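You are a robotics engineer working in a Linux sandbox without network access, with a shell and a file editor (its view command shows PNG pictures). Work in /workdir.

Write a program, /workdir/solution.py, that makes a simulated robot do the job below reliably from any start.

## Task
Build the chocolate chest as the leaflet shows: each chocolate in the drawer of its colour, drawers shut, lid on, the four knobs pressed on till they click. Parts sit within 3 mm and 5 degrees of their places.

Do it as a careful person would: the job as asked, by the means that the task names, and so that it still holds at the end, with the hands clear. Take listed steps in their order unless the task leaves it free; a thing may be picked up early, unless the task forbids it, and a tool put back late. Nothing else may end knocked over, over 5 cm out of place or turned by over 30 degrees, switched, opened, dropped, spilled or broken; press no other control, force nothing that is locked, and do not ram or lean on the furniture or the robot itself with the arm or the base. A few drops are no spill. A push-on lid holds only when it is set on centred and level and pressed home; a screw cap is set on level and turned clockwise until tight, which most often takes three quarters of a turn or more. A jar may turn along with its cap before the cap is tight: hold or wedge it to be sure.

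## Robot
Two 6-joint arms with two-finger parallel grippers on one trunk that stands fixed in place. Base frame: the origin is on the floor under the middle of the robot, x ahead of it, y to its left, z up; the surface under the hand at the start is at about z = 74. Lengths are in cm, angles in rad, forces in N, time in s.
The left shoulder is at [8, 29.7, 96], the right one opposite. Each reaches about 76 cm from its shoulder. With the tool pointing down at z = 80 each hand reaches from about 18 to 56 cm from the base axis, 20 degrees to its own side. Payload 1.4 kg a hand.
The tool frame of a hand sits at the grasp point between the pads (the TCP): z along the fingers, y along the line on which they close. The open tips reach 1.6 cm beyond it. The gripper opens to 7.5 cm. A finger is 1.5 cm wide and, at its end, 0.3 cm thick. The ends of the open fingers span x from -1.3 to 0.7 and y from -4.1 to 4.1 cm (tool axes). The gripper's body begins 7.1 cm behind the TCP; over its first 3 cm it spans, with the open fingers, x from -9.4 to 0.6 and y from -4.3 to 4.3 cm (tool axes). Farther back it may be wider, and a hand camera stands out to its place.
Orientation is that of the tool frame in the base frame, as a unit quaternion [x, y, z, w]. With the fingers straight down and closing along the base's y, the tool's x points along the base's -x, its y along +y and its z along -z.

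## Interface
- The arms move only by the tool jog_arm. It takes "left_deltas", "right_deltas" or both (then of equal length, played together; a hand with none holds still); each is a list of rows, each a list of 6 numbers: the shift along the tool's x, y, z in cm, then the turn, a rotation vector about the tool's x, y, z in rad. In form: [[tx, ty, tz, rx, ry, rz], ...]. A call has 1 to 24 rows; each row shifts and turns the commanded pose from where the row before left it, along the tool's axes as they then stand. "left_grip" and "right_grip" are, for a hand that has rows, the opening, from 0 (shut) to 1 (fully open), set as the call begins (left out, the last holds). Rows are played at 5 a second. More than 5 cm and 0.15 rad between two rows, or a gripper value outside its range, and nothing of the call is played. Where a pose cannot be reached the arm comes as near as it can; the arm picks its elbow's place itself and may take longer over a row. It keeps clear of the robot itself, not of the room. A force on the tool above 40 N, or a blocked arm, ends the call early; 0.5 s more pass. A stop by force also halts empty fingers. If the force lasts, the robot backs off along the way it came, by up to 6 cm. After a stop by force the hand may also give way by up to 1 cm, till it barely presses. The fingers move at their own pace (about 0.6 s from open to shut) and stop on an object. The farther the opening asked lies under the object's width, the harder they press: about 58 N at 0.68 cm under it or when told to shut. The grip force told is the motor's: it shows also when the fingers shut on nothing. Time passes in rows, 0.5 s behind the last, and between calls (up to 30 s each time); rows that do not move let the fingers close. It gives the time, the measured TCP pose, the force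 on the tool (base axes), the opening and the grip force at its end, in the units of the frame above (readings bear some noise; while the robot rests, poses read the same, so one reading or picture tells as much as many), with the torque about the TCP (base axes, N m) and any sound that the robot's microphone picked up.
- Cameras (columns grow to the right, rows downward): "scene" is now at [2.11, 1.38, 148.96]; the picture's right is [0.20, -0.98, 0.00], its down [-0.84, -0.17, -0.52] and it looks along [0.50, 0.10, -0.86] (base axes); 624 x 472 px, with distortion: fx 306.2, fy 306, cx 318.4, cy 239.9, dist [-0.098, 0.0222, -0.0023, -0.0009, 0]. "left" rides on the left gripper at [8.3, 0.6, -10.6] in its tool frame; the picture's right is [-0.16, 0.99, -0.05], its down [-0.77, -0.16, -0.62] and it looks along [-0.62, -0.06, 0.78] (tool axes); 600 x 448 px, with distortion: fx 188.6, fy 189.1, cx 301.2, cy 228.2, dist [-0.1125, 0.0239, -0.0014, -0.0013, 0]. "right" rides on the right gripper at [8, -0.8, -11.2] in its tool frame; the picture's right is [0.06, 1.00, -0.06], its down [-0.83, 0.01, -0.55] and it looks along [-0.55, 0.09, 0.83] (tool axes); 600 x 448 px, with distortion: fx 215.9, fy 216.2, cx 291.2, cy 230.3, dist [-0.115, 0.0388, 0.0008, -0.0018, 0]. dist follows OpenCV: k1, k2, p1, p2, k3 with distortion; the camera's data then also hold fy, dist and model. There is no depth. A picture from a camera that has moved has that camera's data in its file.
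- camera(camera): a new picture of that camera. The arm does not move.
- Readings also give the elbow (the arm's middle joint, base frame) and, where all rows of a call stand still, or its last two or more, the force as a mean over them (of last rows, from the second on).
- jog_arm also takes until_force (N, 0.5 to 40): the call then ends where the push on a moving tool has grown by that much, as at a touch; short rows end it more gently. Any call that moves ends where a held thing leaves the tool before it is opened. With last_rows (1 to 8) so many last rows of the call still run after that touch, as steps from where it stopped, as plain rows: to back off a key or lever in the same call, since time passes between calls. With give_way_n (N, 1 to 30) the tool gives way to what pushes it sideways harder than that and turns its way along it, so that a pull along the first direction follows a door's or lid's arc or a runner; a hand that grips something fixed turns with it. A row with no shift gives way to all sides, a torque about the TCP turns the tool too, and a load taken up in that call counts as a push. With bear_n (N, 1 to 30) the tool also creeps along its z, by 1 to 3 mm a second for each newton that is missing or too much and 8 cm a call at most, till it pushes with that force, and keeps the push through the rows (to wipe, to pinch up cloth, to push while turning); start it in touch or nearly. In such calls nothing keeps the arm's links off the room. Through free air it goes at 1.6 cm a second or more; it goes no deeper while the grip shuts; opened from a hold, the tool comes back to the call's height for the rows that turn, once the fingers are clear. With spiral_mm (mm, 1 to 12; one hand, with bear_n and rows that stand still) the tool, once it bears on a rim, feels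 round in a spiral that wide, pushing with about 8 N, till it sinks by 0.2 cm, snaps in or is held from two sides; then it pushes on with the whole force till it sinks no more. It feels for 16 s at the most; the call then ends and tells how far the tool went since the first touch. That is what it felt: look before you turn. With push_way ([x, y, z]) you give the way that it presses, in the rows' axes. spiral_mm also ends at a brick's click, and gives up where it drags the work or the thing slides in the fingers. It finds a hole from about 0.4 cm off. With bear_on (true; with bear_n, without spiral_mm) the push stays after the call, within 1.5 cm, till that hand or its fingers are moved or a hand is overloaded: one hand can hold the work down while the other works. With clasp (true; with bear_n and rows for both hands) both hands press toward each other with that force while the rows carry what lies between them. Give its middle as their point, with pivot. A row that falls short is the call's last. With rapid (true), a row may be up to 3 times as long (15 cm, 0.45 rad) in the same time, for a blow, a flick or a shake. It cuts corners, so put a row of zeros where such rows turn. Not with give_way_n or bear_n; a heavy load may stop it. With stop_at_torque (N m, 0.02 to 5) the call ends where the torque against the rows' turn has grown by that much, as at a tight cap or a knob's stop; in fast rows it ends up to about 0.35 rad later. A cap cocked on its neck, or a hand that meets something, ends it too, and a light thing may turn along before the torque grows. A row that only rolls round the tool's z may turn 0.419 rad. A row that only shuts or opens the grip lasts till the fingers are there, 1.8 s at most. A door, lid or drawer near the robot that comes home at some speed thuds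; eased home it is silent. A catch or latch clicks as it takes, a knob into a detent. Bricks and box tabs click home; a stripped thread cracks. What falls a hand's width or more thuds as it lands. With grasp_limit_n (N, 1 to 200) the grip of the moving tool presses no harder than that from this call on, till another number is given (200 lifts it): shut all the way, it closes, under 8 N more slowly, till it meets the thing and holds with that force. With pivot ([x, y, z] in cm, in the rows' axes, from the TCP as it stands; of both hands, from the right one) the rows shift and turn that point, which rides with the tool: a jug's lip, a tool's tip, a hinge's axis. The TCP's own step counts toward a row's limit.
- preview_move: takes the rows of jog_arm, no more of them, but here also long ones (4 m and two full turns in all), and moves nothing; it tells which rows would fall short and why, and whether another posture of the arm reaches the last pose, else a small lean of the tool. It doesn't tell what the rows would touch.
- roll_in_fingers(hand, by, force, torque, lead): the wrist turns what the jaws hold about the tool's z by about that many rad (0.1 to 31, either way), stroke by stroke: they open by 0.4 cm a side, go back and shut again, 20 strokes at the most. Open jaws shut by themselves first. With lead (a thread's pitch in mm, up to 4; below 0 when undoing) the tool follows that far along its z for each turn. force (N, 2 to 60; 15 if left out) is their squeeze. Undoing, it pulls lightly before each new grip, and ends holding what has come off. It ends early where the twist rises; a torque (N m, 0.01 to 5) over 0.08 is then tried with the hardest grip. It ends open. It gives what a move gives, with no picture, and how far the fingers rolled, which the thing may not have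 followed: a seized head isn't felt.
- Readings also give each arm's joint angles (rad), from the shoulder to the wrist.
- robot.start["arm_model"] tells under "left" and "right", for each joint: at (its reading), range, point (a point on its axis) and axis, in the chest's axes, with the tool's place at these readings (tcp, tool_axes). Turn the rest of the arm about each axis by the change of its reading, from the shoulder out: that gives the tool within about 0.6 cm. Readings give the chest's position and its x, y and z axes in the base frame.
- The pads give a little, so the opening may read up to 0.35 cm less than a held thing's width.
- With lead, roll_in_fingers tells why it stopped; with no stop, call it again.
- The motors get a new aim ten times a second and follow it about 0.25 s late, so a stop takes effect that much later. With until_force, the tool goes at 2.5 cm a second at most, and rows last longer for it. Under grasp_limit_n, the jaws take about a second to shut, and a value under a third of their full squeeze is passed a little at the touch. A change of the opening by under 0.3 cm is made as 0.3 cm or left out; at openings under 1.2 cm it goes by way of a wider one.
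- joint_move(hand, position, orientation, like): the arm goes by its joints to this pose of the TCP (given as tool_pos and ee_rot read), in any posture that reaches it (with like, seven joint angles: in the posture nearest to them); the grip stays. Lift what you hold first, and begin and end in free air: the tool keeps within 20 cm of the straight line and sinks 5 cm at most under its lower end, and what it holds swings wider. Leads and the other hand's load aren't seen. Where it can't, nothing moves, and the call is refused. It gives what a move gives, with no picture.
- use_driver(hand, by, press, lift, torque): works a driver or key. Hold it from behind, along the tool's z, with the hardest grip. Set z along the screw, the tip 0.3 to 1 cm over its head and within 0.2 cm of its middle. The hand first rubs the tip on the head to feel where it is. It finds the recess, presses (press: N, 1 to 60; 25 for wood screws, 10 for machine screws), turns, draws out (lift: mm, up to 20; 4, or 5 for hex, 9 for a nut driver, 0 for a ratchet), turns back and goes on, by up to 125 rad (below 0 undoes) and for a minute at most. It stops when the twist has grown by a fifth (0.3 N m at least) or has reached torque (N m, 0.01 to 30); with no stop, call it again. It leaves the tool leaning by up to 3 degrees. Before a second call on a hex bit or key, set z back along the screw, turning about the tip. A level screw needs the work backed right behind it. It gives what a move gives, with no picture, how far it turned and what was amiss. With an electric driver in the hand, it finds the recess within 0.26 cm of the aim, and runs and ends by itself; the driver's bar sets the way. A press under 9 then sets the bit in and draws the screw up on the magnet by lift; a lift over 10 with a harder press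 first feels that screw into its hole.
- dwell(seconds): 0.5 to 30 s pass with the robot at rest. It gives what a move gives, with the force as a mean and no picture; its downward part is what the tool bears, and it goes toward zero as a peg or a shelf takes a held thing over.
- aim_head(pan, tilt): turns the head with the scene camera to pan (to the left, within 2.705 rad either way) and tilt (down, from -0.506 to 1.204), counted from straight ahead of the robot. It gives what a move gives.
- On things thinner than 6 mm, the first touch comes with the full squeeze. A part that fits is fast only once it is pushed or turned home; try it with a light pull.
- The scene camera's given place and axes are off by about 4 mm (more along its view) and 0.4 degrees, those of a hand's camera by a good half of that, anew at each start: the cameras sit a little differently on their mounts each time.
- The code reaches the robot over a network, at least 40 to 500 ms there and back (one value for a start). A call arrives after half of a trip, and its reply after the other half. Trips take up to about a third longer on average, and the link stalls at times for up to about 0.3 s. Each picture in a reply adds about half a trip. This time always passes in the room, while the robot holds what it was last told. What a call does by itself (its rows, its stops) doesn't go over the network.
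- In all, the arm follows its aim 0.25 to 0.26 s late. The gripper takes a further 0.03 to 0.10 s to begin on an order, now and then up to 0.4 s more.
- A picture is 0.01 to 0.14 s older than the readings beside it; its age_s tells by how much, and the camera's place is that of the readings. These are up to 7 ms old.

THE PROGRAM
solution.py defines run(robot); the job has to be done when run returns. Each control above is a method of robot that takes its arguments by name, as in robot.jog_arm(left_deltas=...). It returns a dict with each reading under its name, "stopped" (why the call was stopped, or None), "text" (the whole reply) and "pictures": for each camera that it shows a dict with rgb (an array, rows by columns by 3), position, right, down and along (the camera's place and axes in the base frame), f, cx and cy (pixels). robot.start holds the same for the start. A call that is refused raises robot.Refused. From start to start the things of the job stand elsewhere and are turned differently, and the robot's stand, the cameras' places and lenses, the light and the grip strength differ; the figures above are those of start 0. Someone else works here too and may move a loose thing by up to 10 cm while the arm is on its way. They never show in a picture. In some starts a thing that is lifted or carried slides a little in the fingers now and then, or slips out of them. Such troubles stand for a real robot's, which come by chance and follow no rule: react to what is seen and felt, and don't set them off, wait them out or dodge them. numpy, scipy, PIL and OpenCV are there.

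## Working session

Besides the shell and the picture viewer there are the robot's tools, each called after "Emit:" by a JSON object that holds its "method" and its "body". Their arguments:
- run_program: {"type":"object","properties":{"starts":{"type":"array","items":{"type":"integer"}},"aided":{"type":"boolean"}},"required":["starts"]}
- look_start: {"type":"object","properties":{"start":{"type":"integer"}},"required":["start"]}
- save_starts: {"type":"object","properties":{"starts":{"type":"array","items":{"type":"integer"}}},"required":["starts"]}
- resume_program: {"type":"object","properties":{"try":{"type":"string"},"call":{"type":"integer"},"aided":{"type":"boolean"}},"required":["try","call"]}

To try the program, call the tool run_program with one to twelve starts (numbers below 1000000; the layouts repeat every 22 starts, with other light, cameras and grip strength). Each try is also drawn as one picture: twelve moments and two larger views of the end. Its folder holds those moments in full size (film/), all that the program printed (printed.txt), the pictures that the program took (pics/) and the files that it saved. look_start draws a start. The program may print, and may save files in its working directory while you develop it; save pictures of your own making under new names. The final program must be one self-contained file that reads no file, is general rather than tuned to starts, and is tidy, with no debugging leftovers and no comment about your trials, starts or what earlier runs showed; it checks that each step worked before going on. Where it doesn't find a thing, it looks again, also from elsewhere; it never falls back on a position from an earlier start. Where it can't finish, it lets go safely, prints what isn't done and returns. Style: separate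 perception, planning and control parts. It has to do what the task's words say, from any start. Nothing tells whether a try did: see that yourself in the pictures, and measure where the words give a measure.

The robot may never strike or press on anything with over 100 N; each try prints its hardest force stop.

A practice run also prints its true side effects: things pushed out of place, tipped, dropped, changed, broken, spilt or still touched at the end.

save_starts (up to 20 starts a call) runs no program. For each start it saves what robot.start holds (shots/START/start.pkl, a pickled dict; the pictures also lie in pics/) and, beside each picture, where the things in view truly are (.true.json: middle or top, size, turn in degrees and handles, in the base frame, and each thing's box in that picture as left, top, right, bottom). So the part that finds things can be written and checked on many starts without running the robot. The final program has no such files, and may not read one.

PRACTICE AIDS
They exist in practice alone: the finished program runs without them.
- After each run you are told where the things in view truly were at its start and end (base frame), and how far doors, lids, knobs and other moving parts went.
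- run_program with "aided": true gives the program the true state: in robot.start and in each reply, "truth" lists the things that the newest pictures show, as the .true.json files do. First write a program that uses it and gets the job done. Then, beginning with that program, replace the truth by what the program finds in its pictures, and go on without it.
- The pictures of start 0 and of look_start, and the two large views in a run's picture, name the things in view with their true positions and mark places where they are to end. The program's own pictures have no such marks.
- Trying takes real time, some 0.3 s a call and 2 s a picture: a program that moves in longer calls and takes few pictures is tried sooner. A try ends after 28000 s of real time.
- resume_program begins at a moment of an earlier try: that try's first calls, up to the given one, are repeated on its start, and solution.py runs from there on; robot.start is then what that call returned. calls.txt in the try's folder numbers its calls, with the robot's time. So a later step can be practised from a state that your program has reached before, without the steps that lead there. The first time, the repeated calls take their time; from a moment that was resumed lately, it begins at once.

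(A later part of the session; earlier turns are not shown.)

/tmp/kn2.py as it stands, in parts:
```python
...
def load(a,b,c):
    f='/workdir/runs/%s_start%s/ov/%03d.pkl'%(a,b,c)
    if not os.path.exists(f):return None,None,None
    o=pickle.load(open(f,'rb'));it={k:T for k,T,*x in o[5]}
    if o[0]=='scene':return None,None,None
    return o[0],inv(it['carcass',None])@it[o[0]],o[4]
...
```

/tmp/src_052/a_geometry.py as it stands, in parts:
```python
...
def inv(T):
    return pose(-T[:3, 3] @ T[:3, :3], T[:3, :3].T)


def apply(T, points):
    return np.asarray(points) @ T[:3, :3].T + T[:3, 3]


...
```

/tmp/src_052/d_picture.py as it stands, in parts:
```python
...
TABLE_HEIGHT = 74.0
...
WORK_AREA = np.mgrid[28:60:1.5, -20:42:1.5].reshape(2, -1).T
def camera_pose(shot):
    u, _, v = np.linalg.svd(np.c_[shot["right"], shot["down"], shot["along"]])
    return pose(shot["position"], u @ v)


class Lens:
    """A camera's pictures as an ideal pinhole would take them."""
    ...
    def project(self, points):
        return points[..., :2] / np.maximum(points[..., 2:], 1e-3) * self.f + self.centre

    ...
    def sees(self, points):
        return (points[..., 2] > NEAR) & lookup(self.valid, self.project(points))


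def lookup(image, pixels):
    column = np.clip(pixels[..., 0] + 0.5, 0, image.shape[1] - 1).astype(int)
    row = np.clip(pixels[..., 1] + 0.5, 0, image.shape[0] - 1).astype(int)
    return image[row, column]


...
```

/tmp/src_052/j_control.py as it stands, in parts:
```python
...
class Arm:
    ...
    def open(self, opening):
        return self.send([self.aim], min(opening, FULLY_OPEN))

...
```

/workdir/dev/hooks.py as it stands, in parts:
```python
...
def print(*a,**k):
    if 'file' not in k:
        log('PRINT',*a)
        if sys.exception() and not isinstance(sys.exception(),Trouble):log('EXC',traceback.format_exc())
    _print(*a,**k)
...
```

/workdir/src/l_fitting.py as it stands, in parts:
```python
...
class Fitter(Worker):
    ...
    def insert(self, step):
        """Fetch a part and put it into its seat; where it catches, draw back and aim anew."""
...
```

```bash
cd /workdir && cat tools/lg.sh; tools/lg.sh 056_start61 0 62 | cut -c1-200 | head -70
```

```text
#!/bin/bash
# lg.sh RUN from to [g]
if [ -d /workdir/runs/$1 ]; then f=/workdir/runs/$1/log.txt; else f=$(ls -d /workdir/runs/$1* | head -1)/log.txt; fi
awk -v a=$2 -v b=$3 '{n=substr($1,2)+0} n>=a&&n<=b' $f | if [ "$4" = g ]; then cat; elif [ "$4" = s ]; then grep -v ' glide \| look '; else grep -v ' glide '; fi | sed -E 's/ [0-9]+s\]/]/; s/-0\.( |\])/0\1/g; s/([0-9])\.( |\])/\1\2/g; s/  */ /g; s/\[ /[/g; s/ \]/]/g; s/chocolate/choc/g' | cut -c1-200
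[6] LEAFLET [('gbpr', 0.65), ('gbrp', 0.35)]
[8] SURVEY missing ['carcass', 'lid', 'shelf', 'red drawer', 'green drawer', 'blue drawer', 'purple drawer', 'stand', 'red choc', 'blue choc', 'purple choc', 'knob', 'knob', 'knob'] wall [0.29 -0.96 0
[8] 1.0 73.99
[9] CHECKPOINT -1
[10] SURVEY missing ['carcass', 'lid', 'shelf', 'red drawer', 'green drawer', 'blue drawer', 'purple drawer', 'stand', 'red choc', 'blue choc', 'purple choc', 'knob', 'knob', 'knob'] wall [0.29 -0.96 
[10] LOOKAT [46 -4 75]
[14] look r [-14.5 0.1 10.8 -2.1 11.3 -2.9] 1
[14] FIND stand False 32s true
[14] LOOKAT [42 53 75]
[20] look l [-1.3 -5.1 -2.4 3.1 0 -4] 1
[20] FIND stand True 1.56 [52.2 62.9 0] 8 up [0 0 1] 001:2.23 0s true
[20] LOOKAT [52 63 75]
[23] look l [18.1 3.3 3.3 -1.6 -0.2 2.8] 1 | stand 1 0.85 0.90 1.00 [5.3 1.7 0 0 0 -1.5]
[23] FIND stand True 1.72 [52.7 63.1 0] 6 up [0 0 1] 001:2.24 0s true
[26] SURVEY missing ['carcass', 'lid', 'shelf', 'red drawer', 'green drawer', 'blue drawer', 'purple drawer', 'blue choc', 'purple choc', 'knob', 'knob', 'knob'] wall [0.29 -0.96 0 63.3] off ['red cho
[26] LOOKAT [47 23 75]
[29] look l [-2.4 -1.1 6.7 -0.5 -1 -0.3] 1
[29] FIND carcass True 1.54 [44 22.7 0] -96 up [0 0 1] 001:2.2 4s true (3.0, -100.0, 0)
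[29] LOOKAT [44 23 79]
[32] look l [3.1 -1.3 -0.1 -1.3 0.1 0.6] 1 | carcass 1 0.90 0.92 1.00 [-8.8 -2.1 0 0 0 -1.1]
[32] FIND carcass True 1.78 [43.9 23.6 0] -97 up [0 0 1] 001:2.12 2s true (3.4, -100.0, 0)
[32] PICK carcass left wall [-6.31 1 7.9] 42 0 at [43.9 23.6 0] -97 up [0 0 1]
[35] look l [-0.5 0.5 3.2 0 -0.2 0] 2 | carcass 1 0.80 0.97 1.00 [0.3 0.7 0 0 0 0.4]
[35] FIND carcass True 1.75 [44 23.6 0] -96 up [0 0 1] 001:2.13 1s true (3.4, -100.0, 0)
[37] look l [-0.6 1.1 -0.5 -0.1 0.1 0] 1 | carcass 1 0.76 0.95 1.00 [0.7 0.8 0 0 0 0.3]
[37] FIND carcass True 1.7 [44 23.5 0] -96 up [0 0 1] 001:2.06 1s true (3.3, -100.0, 0)
[39] gap 0.21 of 0.28 58.8
[41] look l [-0.5 0.8 0.2 0 0.1 0] 1 | carcass 1 0.88 0.98 0.98 [-0.8 0.1 -3.3 0.3 0.4 -0.4]
[41] look l [-9.7 -9.6 -11.6 4 -3.3 -1.1] 2 | carcass 1 0.90 0.98 0.98 [0 -0.1 0.2 0 0 0]
[41] SETDOWN carcass [42 -2] -132 [0 0 1]
[44] look l [0 0 0 0 0 0] 1 | carcass 1 0.86 0.98 0.98 [0 0.5 -1.7 0.2 0.1 0]
[52] look l [0 0 0 0 0 0] 0 | carcass 0 0.35 0.93 1.00 [0 0 0 0 0 0]
[56] SURVEY missing ['carcass', 'lid', 'shelf', 'red drawer', 'green drawer', 'blue drawer', 'purple drawer', 'stand', 'blue choc', 'purple choc', 'knob', 'knob', 'knob'] wall [0.29 -0.96 0 63.3] off 
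[56] LOOKAT [42 -6 75]
[59] look r [0 0 0 0 0 0] 0
[59] look r [0 0 0 0 0 0] 0
[59] FIND carcass False 39s true (4.1, -135.0, 6)
[59] LOOKAT [42 -2 75]
[61] look r [0 0 0 0 0 0] 0
[61] look r [-0.4 1.3 0.9 -0.8 -0.3 0] 1
[61] FIND carcass False 42s true (4.1, -135.0, 6)
[61] LOOKAT [75 17 75]
```

```bash
cd /workdir && ls runs/056_start61 runs/056_start61/film | head -40; cat dev/hooks.py
```

```text
runs/056_start61:
calls.txt
film
film.png
log.txt
ov
pics
printed.txt
solution.py

runs/056_start61/film:
00_0s.png
01_67s.png
02_110s.png
03_245s.png
04_436s.png
05_755s.png
06_1192s.png
07_1419s.png
08_1677s.png
09_1892s.png
10_2260s.png
11_2641s.png

import pickle,os,time,sys,traceback
class Spy:
    def __init__(s,robot):s.r=robot;s.start=robot.start;s.Refused=robot.Refused;s.n=0;s.clock=robot.start.get('clock',0);s.truth=None
    def __getattr__(s,k):
        if k.startswith('__'):raise AttributeError(k)
        def f(**kw):
            s.n+=1
            try:r=getattr(s.r,k)(**kw)
            except s.Refused as e:s.n-=1;log('REFUSED',k,e);raise
            s.clock=r.get('clock',s.clock);s.truth=r.get('truth',s.truth) if k=='camera' else s.truth
            if k!='camera':s.last=r
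            if k=='camera':s.sum=int(np.asarray(r['pictures'][kw['camera']]['rgb']).sum(dtype='i8'))
            if r.get('stopped'):log('STOP',r['stopped'][:150])
            extra=[l for l in r['text'].split('\n') if l and not l.startswith(('clock','left','right','chest','head'))]
            if extra and k!='camera' and not r.get('stopped') and not (len(extra)==1 and 'stops so far' in extra[0]):log('TEXT',' | '.join(extra)[:260])
            return r
        return f
SPY=None
def log(*a):
    with open('log.txt','a') as f:print('[%d %.0fs]'%(SPY.n,SPY.clock),*[round(float(x),2) if isinstance(x,(float,np.floating)) else x for x in a],file=f)
def mm(T):return (untwist(T)*([10]*3+[57.3]*3)).round(1)
_track=track
def track(view,focus=(),**kw):
    B=view.belief;C0=view.camera()[0];before={p:p.local.copy() for p in focus}
    _track(view,focus,**kw)
    if view.name!='scene':
        log('look',view.name[0],mm(inv(C0)@view.camera()[0]),sum(f.good for f in view.fits.values()),*['| %s %s'%(p.name,'%d %.2f %.2f %.2f %s'%(f.good,f.support,f.fill,f.shown,mm(inv(before[p])@p.local)) if (f:=view.fits.get(p)) else 'unseen') for p in dict.fromkeys(focus)])
    dump(view,focus)
def dump(view,focus):
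    B=view.belief;os.makedirs('ov',exist_ok=True)
    placed=view.bodies()
    pickle.dump((view.name,view.lens.gain,view.told,inv(view.camera()[0])@pose(Z*(B.table+MAT)),B.arms[view.name].gap if view.name!='scene' else 0,
        [((k.kind,k.flavour) if isinstance(k,Part) else k,T,s,view.confirms(k),k in view.fits,k in focus) for k,(sh,T,s) in placed.items() if isinstance(k,Part) or k==view.name],SPY.sum,view.camera()[0],SPY.truth),open('ov/%03d.pkl'%SPY.n,'wb'))
def wrap_method(cls,name,pre=None,post=None):
    f=getattr(cls,name)
    def g(s,*a,**k):
        if pre:pre(s,*a,**k)
        r=f(s,*a,**k)
        if post:post(s,r,*a,**k)
        return r
    g.__name__=name;setattr(cls,name,g)
wrap_method(Worker,'approach',lambda s,a,p,g:log('PICK',p.name,a.hand,g.style,g.point,g.pitch,round(57.3*norm(rot_log(g.lean))),'at',where(s.belief,p)))
wrap_method(Worker,'take_hold',lambda s,a,p,g:log('gap',a.gap,'of',g.width*s.belief.scale,SPY.last[a.hand+'_grasp_force']))
wrap_method(Worker,'set_down',lambda s,a,p,T:log('SETDOWN',p.name,T[:2,3].round(),round(math.degrees(yaw_of(T))),T[2,:3].round(1)))
wrap_method(Observer,'survey',None,lambda s,r:log('SURVEY missing',[p.name for p in s.belief.parts if not p.located],'wall',s.belief.walls[0],'off',offs(s.belief)))
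wrap_method(Observer,'look_at',lambda s,p,*a,**k:log('LOOKAT',p.round()))
def where(B,p):
    T=B.pose(p);return '%s %d up %s'%((T[:3,3]-Z*B.table).round(1),math.degrees(yaw_of(T)),T[2,:3].round(1))
def offs(B):
    L=parse_truth(SPY.truth or []);out=[]
    for p in B.located():
        m=apply(B.pose(p),p.shape.middle*B.scale);c=[(norm(m-t['centre']),T) for k,T,t in L if k==p.name]
        if c:
            d,T=min(c,key=lambda x:x[0]);a=0 if p.is_round else abs(math.degrees(wrap(yaw_of(T)-yaw_of(B.pose(p)),math.pi*(1+(p.kind=='carcass')))))
            if d>1.5 or a>12:out.append('%s %.1f %d'%(p.name,d,a))
    return out
_mo=make_out
def make_out(view,part,table,spot=None):
    t=time.process_time();r=_mo(view,part,table,spot);seen={}
    for g in sorted(part.glimpses[0] if part.glimpses else [],key=lambda g:-g.score):seen.setdefault('askew' if g.askew else '%d%d%d'%tuple(g.pose[2,:3].round()),round(float(g.score),2))
    m=apply(view.belief.pose(part),part.shape.middle);tr=sorted([(round(float(norm(m-t['centre'])),1),t['yaw'],t['tilt']) for k,T,t in parse_truth(SPY.truth or []) if k==part.name])[:1]
    log('FIND',part.name,r,*([view.fits[part].merit,where(view.belief,part)] if r else []),*['%s:%s'%x for x in seen.items()],'%.0fs'%(time.process_time()-t),'true',*tr)
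    dump(view,[part])
    return r
def true_seat(job,step):
    L=parse_truth(SPY.truth or []);B=job.belief;C=[T for k,T,t in L if k=='carcass']
    if not C:return
    want=B.scaled(step.seat) if step.parent is job.carcass else B.scaled([s.seat for s in job.steps if s.part is step.parent][0])@B.scaled(step.seat)
    want=apply(want,step.part.shape.middle*B.scale)
    c=[((apply(inv(C[0]),t['centre'])-want)*10,t['tilt']) for k,T,t in L if k==step.part.name]
    if c:e,t=min(c,key=lambda x:norm(x[0]));log('TRUE',step.part.name,e.round(1),t)
def _steer(s,r,arm,p,par,local,pts,step):
    pl=s.place_on(par,local);R=s.belief.pose(par)[:3,:3];k=s.belief.scale
    e=(apply(s.belief.pose(p),pts*k)-apply(pl,pts*k))@R*10
    log('STEER',p.name,step.offset[1:3,3],r,e[0].round(1),e[-1].round(1),'F',np.round(SPY.last[arm.hand+'_ft_force']))
wrap_method(Fitter,'steer',None,_steer)
wrap_method(Fitter,'insert',None,lambda s,r,st:log('INSERTED',st.part.name,mm(inv(s.belief.scaled(st.seat))@st.part.local)))
wrap_method(Fitter,'push_home',None,lambda s,r,st:log('SHUT',st.part.name,mm(inv(s.belief.scaled(st.seat))@st.part.local)))
wrap_method(Builder,'fit',None,lambda s,r,st:true_seat(s,st))
wrap_method(Arm,'relax',lambda s:log('RELAX',s.hand,((s.aim-s.q)*1000).round()))
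def _glide(s,r,poses,*a,**k):
    q=s.motors(poses[-1])
    log('  glide',s.hand[0],r,'left',mm(inv(poses[-1])@s.tool),'aim-q',((s.aim-s.q)*1000).round().astype(int),'way',getattr(s,'way',np.zeros(6)).astype(int),'dq',None if q is None else ((q-s.q)*1000).round().astype(int),'q2 %.2f'%s.q[2])
wrap_method(Arm,'glide',None,_glide)
wrap_method(Arm,'nudge',None,lambda s,r,T,c:_glide(s,'nudge',[T]))
_print=print
def print(*a,**k):
    if 'file' not in k:
        log('PRINT',*a)
        if sys.exception() and not isinstance(sys.exception(),Trouble):log('EXC',traceback.format_exc())
    _print(*a,**k)
def checkpoint(job,name):
    job.arms['left'].send([job.arms['left'].aim]);job.link.robot=None
    class P(pickle.Pickler):
        def persistent_id(s,o):
            return o.__name__ if isinstance(o,type) and globals().get(o.__name__) is o and (o is Step or o.__module__==Part.__module__) else None
    f='/workdir/ck/%.1f_%.2f.pkl'%(SPY.clock,SPY.last['left_tool_pos'][0]);P(open(f,'wb')).dump((job,name,SPY.n))
    job.link.robot=SPY
    log('CHECKPOINT',name)
def refresh(job):
    for p in job.belief.parts:p.shape=shape_of(p.kind,p.flavour);[p.__dict__.setdefault(k,v) for k,v in vars(Part(p.kind,p.flavour)).items()]
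    d=[s.part.flavour for s in job.steps if s.part.kind=='drawer'];job.steps=job.leaflet_steps([d[1],d[0],d[3],d[2]])
def restore(robot):
    import glob
    class U(pickle.Unpickler):
        def persistent_load(s,n):return globals()[n]
    key=lambda f:(lambda c,x:abs(c-robot.start['clock'])+5*abs(x-robot.start['left_tool_pos'][0]))(*map(float,os.path.basename(f)[:-4].split('_')))
    f=min(sorted(glob.glob('/workdir/ck/*.pkl'),key=os.path.getmtime)[::-1],key=key);job,name,SPY.n=U(open(f,'rb')).load();log('RESTORED',f,name,key(f))
    job.link.robot=SPY;refresh(job)
    return job,name
def run(robot):
    global SPY
    SPY=Spy(robot);t0=time.process_time()
    job,name=restore(robot) if robot.start.get('clock',0)>1 else (Builder(SPY),None)
    try:experiment(job,name)
    except Exception:
        log(traceback.format_exc());_print(traceback.format_exc()[-700:])
    _print('cpu %.0f calls %d'%(time.process_time()-t0,SPY.n))
_clasp=clasp
def clasp(rest,forces):
    r=_clasp(rest,forces);log('CLASP',norm(list(forces.values())[0]),r,next(iter(rest)).link.clicks,*[mm(inv(forward(a.hand,q))@forward(a.hand,a.q)) for a,q in rest.items()],*[np.round(SPY.last[h+'_ft_force']) for h in HANDS]);return r
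_rl=read_leaflet
def read_leaflet(v):
    r=_rl(v);log('LEAFLET',[(''.join(c[0] for c in o),round(s,2)) for o,s in Counter(r).most_common(2)]);return r
```

```bash
cd /workdir && ls runs/056_start61/pics | head; python3 -c "
from PIL import Image
import glob
fs=sorted(glob.glob('runs/056_start61/pics/*scene*.png'))[:2]
print(fs)
Image.open(fs[-1]).save('/tmp/a.png')
"; cat src/d_picture.py
```

```text
000_left.json
000_left.png
000_right.json
000_right.png
000_scene.json
000_scene.png
007_scene.json
007_scene.png
009_scene.json
009_scene.png
['runs/056_start61/pics/000_scene.png', 'runs/056_start61/pics/007_scene.png']


# =============================================================================
# Perception 1: pictures, colours and edges
# =============================================================================

BORDER = 30
NEAR = 1.0
TABLE_HEIGHT = 74.0
TABLE_TINT = np.array([-0.2, -0.15])
WORK_AREA = np.mgrid[28:60:1.5, -20:42:1.5].reshape(2, -1).T


def camera_pose(shot):
    u, _, v = np.linalg.svd(np.c_[shot["right"], shot["down"], shot["along"]])
    return pose(shot["position"], u @ v)


class Lens:
    """A camera's pictures as an ideal pinhole would take them."""

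    def __init__(self, shot):
        height, width = shot["rgb"].shape[:2]
        self.f = shot["f"]
        self.centre = np.array([shot["cx"], shot["cy"]]) + BORDER
        self.size = (width + 2 * BORDER, height + 2 * BORDER)
        real = np.array([[self.f, 0, shot["cx"]], [0, shot.get("fy", self.f), shot["cy"]], [0, 0, 1]])
        ideal = np.array([[self.f, 0, self.centre[0]], [0, self.f, self.centre[1]], [0, 0, 1]])
        self.maps = cv2.initUndistortRectifyMap(real, np.array(shot.get("dist", [0.0] * 5)), None,
                                                ideal, self.size, cv2.CV_32FC1)
        columns, rows = (chart[3:-3, 3:-3] for chart in self.maps)
        self.valid = np.pad((columns > 3) & (columns < width - 4) & (rows > 3) & (rows < height - 4), 3)
        self.gain = np.ones(3, np.float32)
        self.balance(shot)

    def balance(self, shot):
        """Take out the colour cast, by the green of the table."""
        spots = np.c_[WORK_AREA, np.full(len(WORK_AREA), TABLE_HEIGHT)]
        points = apply(inv(camera_pose(shot)), spots)
        flat = cv2.blur(cv2.remap(np.asarray(shot["rgb"], "f4"), *self.maps, cv2.INTER_LINEAR), (5, 5))
        pixels = lookup(flat, self.project(points[self.sees(points)])) + 1
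        pixels = pixels[(pixels[:, 1] > 50) & (pixels[:, 1] < 245)]
        if len(pixels) < 30:
            return
        tint = np.log(pixels[:, ::2] / pixels[:, 1:2])
        alike = norm(tint[:, None] - tint, axis=2) < 0.06
        common = alike.sum(axis=1) > 0.4 * alike.sum(axis=1).max()
        green = tint[common][tint[common].sum(axis=1).argmin()]
        for _ in range(4):
            green = np.median(tint[norm(tint - green, axis=1) < 0.1], axis=0)
        red, blue = np.exp(TABLE_TINT - green)
        self.gain = np.array([red, 1, blue], np.float32)

    def develop(self, rgb):
        flat = cv2.remap(np.asarray(rgb, np.float32), *self.maps, cv2.INTER_LINEAR,
                         borderMode=cv2.BORDER_REPLICATE)
        glare = ramp(flat.min(axis=2, keepdims=True), 225, 250)
        return (flat + np.maximum(flat - 235, 0) * 1.5) * (self.gain + (1 - self.gain) * glare)

    def project(self, points):
        return points[..., :2] / np.maximum(points[..., 2:], 1e-3) * self.f + self.centre

    def rays(self, pixels):
        flat = (np.asarray(pixels, float) - self.centre) / self.f
        return np.concatenate([flat, np.ones_like(flat[..., :1])], axis=-1)

    def sees(self, points):
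        return (points[..., 2] > NEAR) & lookup(self.valid, self.project(points))


def lookup(image, pixels):
    column = np.clip(pixels[..., 0] + 0.5, 0, image.shape[1] - 1).astype(int)
    row = np.clip(pixels[..., 1] + 0.5, 0, image.shape[0] - 1).astype(int)
    return image[row, column]


def sample(image, pixels):
    return cv2.remap(image, pixels.astype(np.float32), None, cv2.INTER_LINEAR,
                     borderMode=cv2.BORDER_REPLICATE)


def ramp(x, zero, one):
    return np.clip((x - zero) / (one - zero), 0, 1)


# Hue and its half-width in degrees, then where the saturation fades in and out.
PALETTE = {
    "table": (133, 24, 0.08, 0.135, 0.24, 0.31),
    "white": (0, 400, -1.0, 0.0, 0.13, 0.22),
    "pink": (335, 26, 0.11, 0.19, 0.45, 0.53),
    "gold": (45, 18, 0.30, 0.44, 2.0, 3.0),
    "red": (356, 14, 0.42, 0.52, 2.0, 3.0),
    "green": (133, 22, 0.23, 0.31, 2.0, 3.0),
    "blue": (206, 18, 0.22, 0.33, 2.0, 3.0),
    "purple": (268, 22, 0.14, 0.24, 2.0, 3.0),
    "wood": (37, 30, 0.08, 0.14, 0.38, 0.48),
    "black": (0, 400, -1.0, 0.0, 0.32, 0.5),
    "unknown": (0, 400, -1.0, 0.0, 2.0, 3.0),
}
PALETTE_ROWS = np.array([PALETTE[name] for name in COLOURS], np.float32)


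def to_hsv(rgb):
    return cv2.cvtColor(np.asarray(rgb, np.float32), cv2.COLOR_RGB2HSV)


def likeness(hsv, colour):
    """How well pixels fit a colour (an index, or an array of them), from 0 to 1."""
    hue, width, s0, s1, s2, s3 = np.moveaxis(PALETTE_ROWS[colour], -1, 0)
    h, s, v = np.moveaxis(hsv, -1, 0)
    off = 180 - abs(abs(h - hue) - 180)
    s = s * (1 + (colour == COLOUR["white"]) * 0.55 * ramp(abs(h - 133), 80, 20))
    fit = ramp(off, width + 12, width) * ramp(s, s0, s1) * ramp(s, s3, s2)
    dark = colour == COLOUR["black"]
    floor = np.where(colour == COLOUR["white"], np.float32(35), np.float32(8))
    return (fit * np.where(dark, ramp(v, 110, 75), ramp(v, floor, floor * 1.6))).astype("f4")


def vividness(hsv):
    """Saturation that fades in the dark. Foil has more of it than paper of the same hue."""
    return hsv[..., 1] * hsv[..., 2] / (hsv[..., 2] + 12)


class Stage:
    """Bodies in a camera's frame. `placed` lists (shape, pose, scale); `mat` is the table top."""

    def __init__(self, lens, placed, mat):
        self.lens, self.placed = lens, placed
        self.up, self.level = mat[:3, 2], mat[:3, 2] @ mat[:3, 3]
        self.planes = np.vstack([moved_planes(s.planes, T, k) for s, T, k in placed]).astype("f4")
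        self.colours = np.concatenate([s.colours for s, _, _ in placed] + [[COLOUR["table"]]])
        counts = [len(s.solids) for s, _, _ in placed]
        self.first = np.cumsum([0] + counts)
        self.body = np.append(np.repeat(np.arange(len(placed)), counts), -1)
        corners = np.vstack([apply(T, s.boxes * k) for s, T, k in placed])
        pixels = lens.project(corners)
        self.low, self.high = pixels.min(axis=1) - 1, pixels.max(axis=1) + 1
        self.low[corners[..., 2].max(axis=1) < NEAR] = 1e9

    def cast(self, pixels, skip=None):
        """Depth, solid (-1 for none) and surface normal of what each pixel shows."""
        u, v = pixels[:, :1], pixels[:, 1:]
        ray, piece = np.nonzero((u > self.low[:, 0]) & (u < self.high[:, 0])
                                & (v > self.low[:, 1]) & (v < self.high[:, 1]))
        planes = self.planes[piece]
        slope = np.einsum("npk,nk->np", planes[..., :3], self.lens.rays(pixels).astype("f4")[ray])
        slope[abs(slope) < 1e-7] = 1e-7
        reach = -planes[..., 3] / slope
        entries = np.where(slope < 0, reach, -1e9)
        face = entries.argmax(axis=1)
        entry = entries[np.arange(len(face)), face]
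        hit = (entry < np.where(slope > 0, reach, 1e9).min(axis=1)) & (entry > 0)
        if skip is not None:
            hit &= piece != skip[ray]
        order = np.nonzero(hit)[0][np.argsort(-entry[hit])]
        depth, shown = np.full(len(pixels), 1e3), np.full(len(pixels), -1)
        normal = np.tile(self.up, (len(pixels), 1))
        depth[ray[order]], shown[ray[order]] = entry[order], piece[order]
        normal[ray[order]] = planes[order, face[order], :3]
        return depth, shown, normal

    def above_mat(self, points):
        return points + np.outer(np.maximum(self.level - points @ self.up, 0), self.up)

    def edge_points(self, index, spacing):
        """Points on a body's edges and round outlines, with their normals in the picture."""
        shape, T, scale = self.placed[index]
        keep = shape.traced[shape.owner]
        points = self.above_mat(apply(T, shape.points[keep] * scale))
        run = (self.lens.project(points + 0.35 * shape.tangents[keep] @ T[:3, :3].T)
               - self.lens.project(points))
        owner = shape.owner[keep]
        for k in np.nonzero(shape.is_round & shape.traced)[0]:
            corners = self.above_mat(apply(T, shape.solids[k].corners * scale))
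            if corners[:, 2].min() < NEAR:
                continue
            rim = corners[cv2.convexHull(self.lens.project(corners).astype("f4"),
                                         returnPoints=False)[:, 0]]
            ahead = np.roll(rim, -1, axis=0)
            for share in (0.25, 0.75):
                points = np.vstack([points, rim + share * (ahead - rim)])
                run = np.vstack([run, (self.lens.project(ahead) - self.lens.project(rim)) / 2])
                owner = np.append(owner, np.full(len(rim), k))
        seen = self.lens.sees(points)
        travelled = np.cumsum(np.minimum(norm(run, axis=1), spacing) * seen) / spacing
        keep = np.diff(np.floor(travelled + 0.5), prepend=0) > 0
        run = unit(run[keep])
        return points[keep], np.c_[run[:, 1], -run[:, 0]], owner[keep]

    def outline(self, index, spacing=3.0):
        """The visible edge points of a body, with what is to be seen on either side."""
        shape = self.placed[index][0]
        points, normals, owner = self.edge_points(index, spacing)
        pixels, own = self.lens.project(points), owner + self.first[index]
        is_round = shape.is_round[owner]
        steps = np.array([-3.5, -1.7, -0.25, 0.25, 1.7, 3.5])
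        probes = pixels + steps[:, None, None] * normals
        depth, shown, facing = (a.reshape(6, len(points), *a.shape[1:]) for a in self.cast(
            probes.reshape(-1, 2), np.tile(np.where(is_round, own, -1), 6)))
        visible = self.cast(pixels, np.where(is_round, own, -1))[0] > points[:, 2] - 0.04
        shown[:3, is_round] = own[is_round]
        colours = self.colours[shown]
        same = colours[2] == colours[3]
        brighter = (facing[3] - facing[2]) @ self.up * (colours[2] != COLOUR["black"])
        foreign = (colours == COLOUR["black"]) & (self.body[shown] != index)
        hidden = (foreign | (colours == COLOUR["unknown"])).any(axis=0)
        foil = is_round & (colours[1] == colours[4]) & (colours[1] != COLOUR["gold"])
        keep = (visible & ~hidden & (shown[2:4] == own).any(axis=0)
                & (~same | foil | (abs(brighter) > 0.5) & ~is_round))
        keep &= same | (colours[1] != colours[4]) | (abs(brighter) > 0.5)
        return SimpleNamespace(points=points[keep], pixels=pixels[keep], normals=normals[keep],
                               before=colours[1][keep], after=colours[4][keep], foil=foil[keep],
                               polarity=(np.sign(brighter) * (same & ~foil))[keep])


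def match_edges(image, outline, reach):
    """For each outline point: how far along its normal the edge lies, and how sure that is."""
    count = len(outline.pixels)
    steps = np.arange(-2 * reach - 4, 2 * reach + 5) / 2
    line = outline.pixels[:, None] + steps[:, None] * outline.normals[:, None]
    along = (outline.normals[:, ::-1] * [1.2, -1.2])[:, None]
    profile = (sample(image, line - along) + sample(image, line) + sample(image, line + along)) / 3
    change = profile[:, 4:-2] - profile[:, 2:-4]
    strength = norm(change, axis=2)
    left, middle, right = strength[:, :-2], strength[:, 1:-1], strength[:, 2:]
    hsv = to_hsv(profile)
    before = likeness(hsv, outline.before[:, None])
    after = likeness(hsv, outline.after[:, None])
    fades = np.where(outline.before[:, None] == COLOUR["table"], 0, before[:, :-8] - before[:, 8:])
    grows = np.where(outline.after[:, None] == COLOUR["table"], 0, after[:, 8:] - after[:, :-8])
    fit = np.where((outline.before == outline.after)[:, None],
                   np.maximum(before[:, :-8], after[:, 8:]), np.maximum(fades, grows))
    if outline.foil.any():
        vivid = vividness(hsv[outline.foil])
        vivid = before[outline.foil] * ramp(vivid - np.percentile(vivid[:, -1], 60), 0.0, 0.13)
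        fit[outline.foil] = vivid[:, :-8] - vivid[:, 8:]
    agrees = change[:, 1:-1].sum(axis=2) * outline.polarity[:, None] >= 0
    contrast = middle / (hsv[:, 4:-4, 2] + 30)
    quality = (ramp(fit, 0.05, 0.6) * ramp(contrast, 0.02, 0.10) * agrees
               * (middle >= left) * (middle > right))
    offsets = steps[4:-4]
    best = (quality * np.sqrt(middle) * np.exp(-(offsets / reach) ** 2)).argmax(axis=1)
    pick = np.arange(count), best
    bend = np.minimum(left[pick] - 2 * middle[pick] + right[pick], -1e-6)
    return offsets[best] + np.clip((left[pick] - right[pick]) / bend, -1, 1) / 4, quality[pick]


def pixel_jacobian(lens, points, origin):
    """How pixels move with a twist in the camera's frame, and with growth about `origin`."""
    x, y, z = points.T
    zero = np.zeros_like(z)
    shift = lens.f * np.stack([np.c_[1 / z, zero, -x / z ** 2], np.c_[zero, 1 / z, -y / z ** 2]], 1)
    turn = np.cross(points[:, None], shift)
    return np.concatenate([shift, turn, shift @ (points - origin)[:, :, None]], axis=2)
```

View /tmp/a.png

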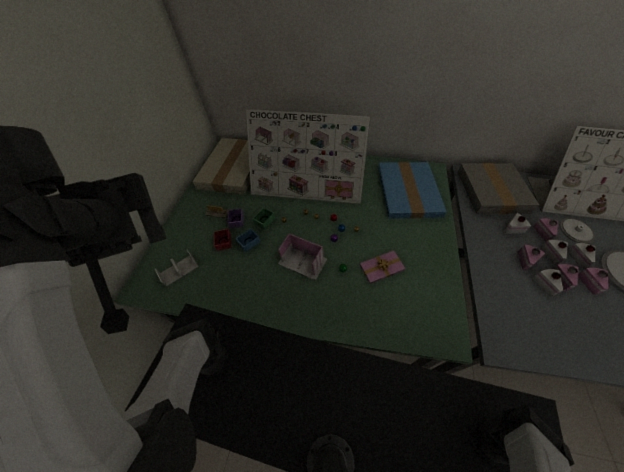

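```bash
cd /workdir && ls shots | wc -l; cat dev/lib2.py | head -60; cat > /tmp/br.py <<'EOF'
import sys,glob,pickle,json,os
sys.path.insert(0,'/workdir/dev')
from lib2 import *
from PIL import Image
def shot_of(f):
    d=json.load(open(f[:-4]+'.json'));d['rgb']=np.array(Image.open(f).convert('RGB'));return d
rows={}
for d in glob.glob('/workdir/shots/*')+glob.glob('/workdir/runs/*'):
    s=d.split('start')[-1] if 'runs' in d else os.path.basename(d)
    if s in rows:continue
    r=[]
    for c in ('scene','left','right'):
        f=d+'/pics/000_%s.png'%c
        if not os.path.exists(f):break
        sh=shot_of(f);L=Lens(sh)
        spots = np.c_[WORK_AREA, np.full(len(WORK_AREA), TABLE_HEIGHT)]
        points = apply(inv(camera_pose(sh)), spots)
        flat = cv2.blur(cv2.remap(np.asarray(sh["rgb"], "f4"), *L.maps, cv2.INTER_LINEAR), (5, 5))
        px = lookup(flat, L.project(points[L.sees(points)]))
        r.append((int(np.median(px[:,1])) if len(px) else -1,L.gain.round(2)[::2].tolist()))
    if len(r)==3:rows[s]=r
print(len(rows))
for k in range(3):
    print(sorted((r[k][0],int(s)) for s,r in rows.items())[:14], np.percentile([r[k][0] for r in rows.values()],[10,50,90,100]))
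print(rows['61'])
EOF
python3 /tmp/br.py
```

```text
74
import os
os.environ['OPENBLAS_NUM_THREADS']='1'
import pickle,glob,json,time,sys
for f in sorted(glob.glob('/workdir/src/*.py')): exec(compile(open(f).read(),f,'exec'))
exec(compile(open('/workdir/dev/aid.py').read(),'/workdir/dev/aid.py','exec'))
def from_truth(s):
    st=pickle.load(open('/workdir/shots/%d/start.pkl'%s,'rb'));B=Belief(st);seen=[];P={}
    tr=[]
    for f in sorted(glob.glob('/workdir/shots/%d/pics/*.true.json'%s)):
        t=json.load(open(f));tr+=t.get('things',t) if isinstance(t,dict) else t
    B['scale'][0]=truth_scale(tr);L=parse_truth(tr);B['table'][0]=np.median([T[2,3] for k,T,t in L])
    for k,T,t in L:
        if (k,t['centre']) in seen:continue
        seen.append((k,t['centre']));p=B.add_part(*k.split()[::-1]);P[k if k!='knob' else 'knob%d'%sum(a=='knob' for a,_ in seen)]=p
        T=T.copy();T[2,3]=STAND_FLOOR*(k=='divider');B.put(p,None,T,np.zeros(6))
        if k=='divider':P['stand']=B.add_part('stand');B.put(P['stand'],None,shifted(T,-Z*STAND_FLOOR),np.zeros(6))
    for h in HANDS:B.arms[h].q=PARKED[h]
    return B,P
TABLE=np.array([[16,-42],[95,-42],[95,75],[16,75]],'f4')
def load_ck(run,name):
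    run=sorted(glob.glob('/workdir/runs/%s*'%run))[0]
    t=[l for l in open(run+'/log.txt') if l.strip().endswith('CHECKPOINT '+name)][-1];t=float(t.split()[1][:-2])
    class U(pickle.Unpickler):
        def persistent_load(s,n):return globals()[n]
    for f in sorted(glob.glob('/workdir/ck/*.pkl'),key=lambda f:(round(abs(float(os.path.basename(f).split('_')[0])-t)-.01),abs(os.path.getmtime(f)-os.path.getmtime(run+'/log.txt')))):
        job,n,_=U(open(f,'rb')).load()
        if n==name:
            for p in job.belief.parts:p.shape=shape_of(p.kind,p.flavour)
            return job
def picture(run,c):
    d=pickle.load(open(run+'/ov/%03d.pkl'%c,'rb'));cam,gain,told,mat,gap,items=d[:6]
    js={f:json.load(open(f)) for f in glob.glob(run+'/pics/*%s.json'%cam) if c<=int(os.path.basename(f).split('_')[0])<c*1.3+20}
    f=min([f for f in js if norm(np.array(js[f]['position'])-told[:3,3])<0.05],key=lambda f:abs(int(cv2.imread(f[:-4]+'png').sum(dtype='i8'))-d[6]))
    shot=dict(js[f]);shot['rgb']=cv2.imread(f[:-4]+'png')[...,::-1];shot.setdefault('f',shot.get('fx'))
    L=Lens(shot);L.gain=gain;return L,L.develop(shot['rgb']),mat,items
_ST=None
class Old(View):
    def bodies(s):return {**View.bodies(s),**s.extra}
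@lru_cache(maxsize=3)
def _index(run):return [(f,np.array(json.load(open(f))['position'])) for f in glob.glob(run+'/pics/*.json') if 'true' not in f]
_LENS={}
def old_view(run,c):
    global _ST
    run='/workdir/runs/'+run;d=pickle.load(open(run+'/ov/%03d.pkl'%c,'rb'));cam,gain,told,mat,gap,items,sm,C,truth=d
    f=min([f for f,p in _index(run) if cam in os.path.basename(f) and norm(p-told[:3,3])<0.05],key=lambda f:abs(int(cv2.imread(f[:-4]+'png').sum(dtype='i8'))-sm))
    shot=json.load(open(f));shot['rgb']=cv2.imread(f[:-4]+'png')[...,::-1];shot.setdefault('f',shot.get('fx'))
    if (run,cam) not in _LENS:_LENS[run,cam]=Lens(shot)
    L=_LENS[run,cam];L.gain=gain
    _ST=_ST or pickle.load(open('/workdir/shots/0/start.pkl','rb'));B=Belief(_ST)
    for h in HANDS:B.arms[h].q=PARKED[h]
    B['table'][0]=(C@mat)[2,3]-MAT;B.loosen('table',[0.02],0);B.loosen('scale',[0.002],0);B.loosen('scene',[.08]*3+[.003]*3,0)
    v=Old(B,'scene',L,shot);v.told=C;v.extra={};v.P={};v.cam=cam;v.truth=parse_truth(truth or []);v.was={}
    for k,T,s,good,fitted,foc in items:
        if isinstance(k,str):v.extra['own']=(gripper_shape(round(max(gap,0)*50)/50),T,1);continue
        B['scale'][0]=s;p=B.add_part(*k);B.put(p,None,shifted(C@T,-Z*B.table),ON_TABLE*.05);n=p.name
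        while n in v.P:n+='+'
        v.P[n]=p;v.was[p]=(good,fitted,foc)
    return v
87
[(35, 61), (57, 73), (76, 29), (77, 99), (78, 209), (79, 49), (79, 121), (82, 45), (83, 25), (84, 13), (85, 5), (85, 18), (85, 70), (86, 17)] [ 83.6 103.  126.8 161. ]
[(64, 13), (80, 18), (81, 209), (83, 52), (87, 23), (87, 62), (88, 42), (88, 77), (89, 3), (91, 49), (92, 50), (92, 95), (92, 165), (93, 99)] [ 90.2 112.  143.4 165. ]
[(80, 47), (81, 52), (82, 18), (85, 25), (85, 28), (85, 45), (85, 99), (85, 305), (89, 73), (89, 196), (90, 49), (92, 62), (92, 77), (93, 16)] [ 89.  109.  132.4 160. ]
[(35, [1.0, 1.0]), (99, [0.8999999761581421, 1.0700000524520874]), (95, [0.9700000286102295, 1.0])]
```

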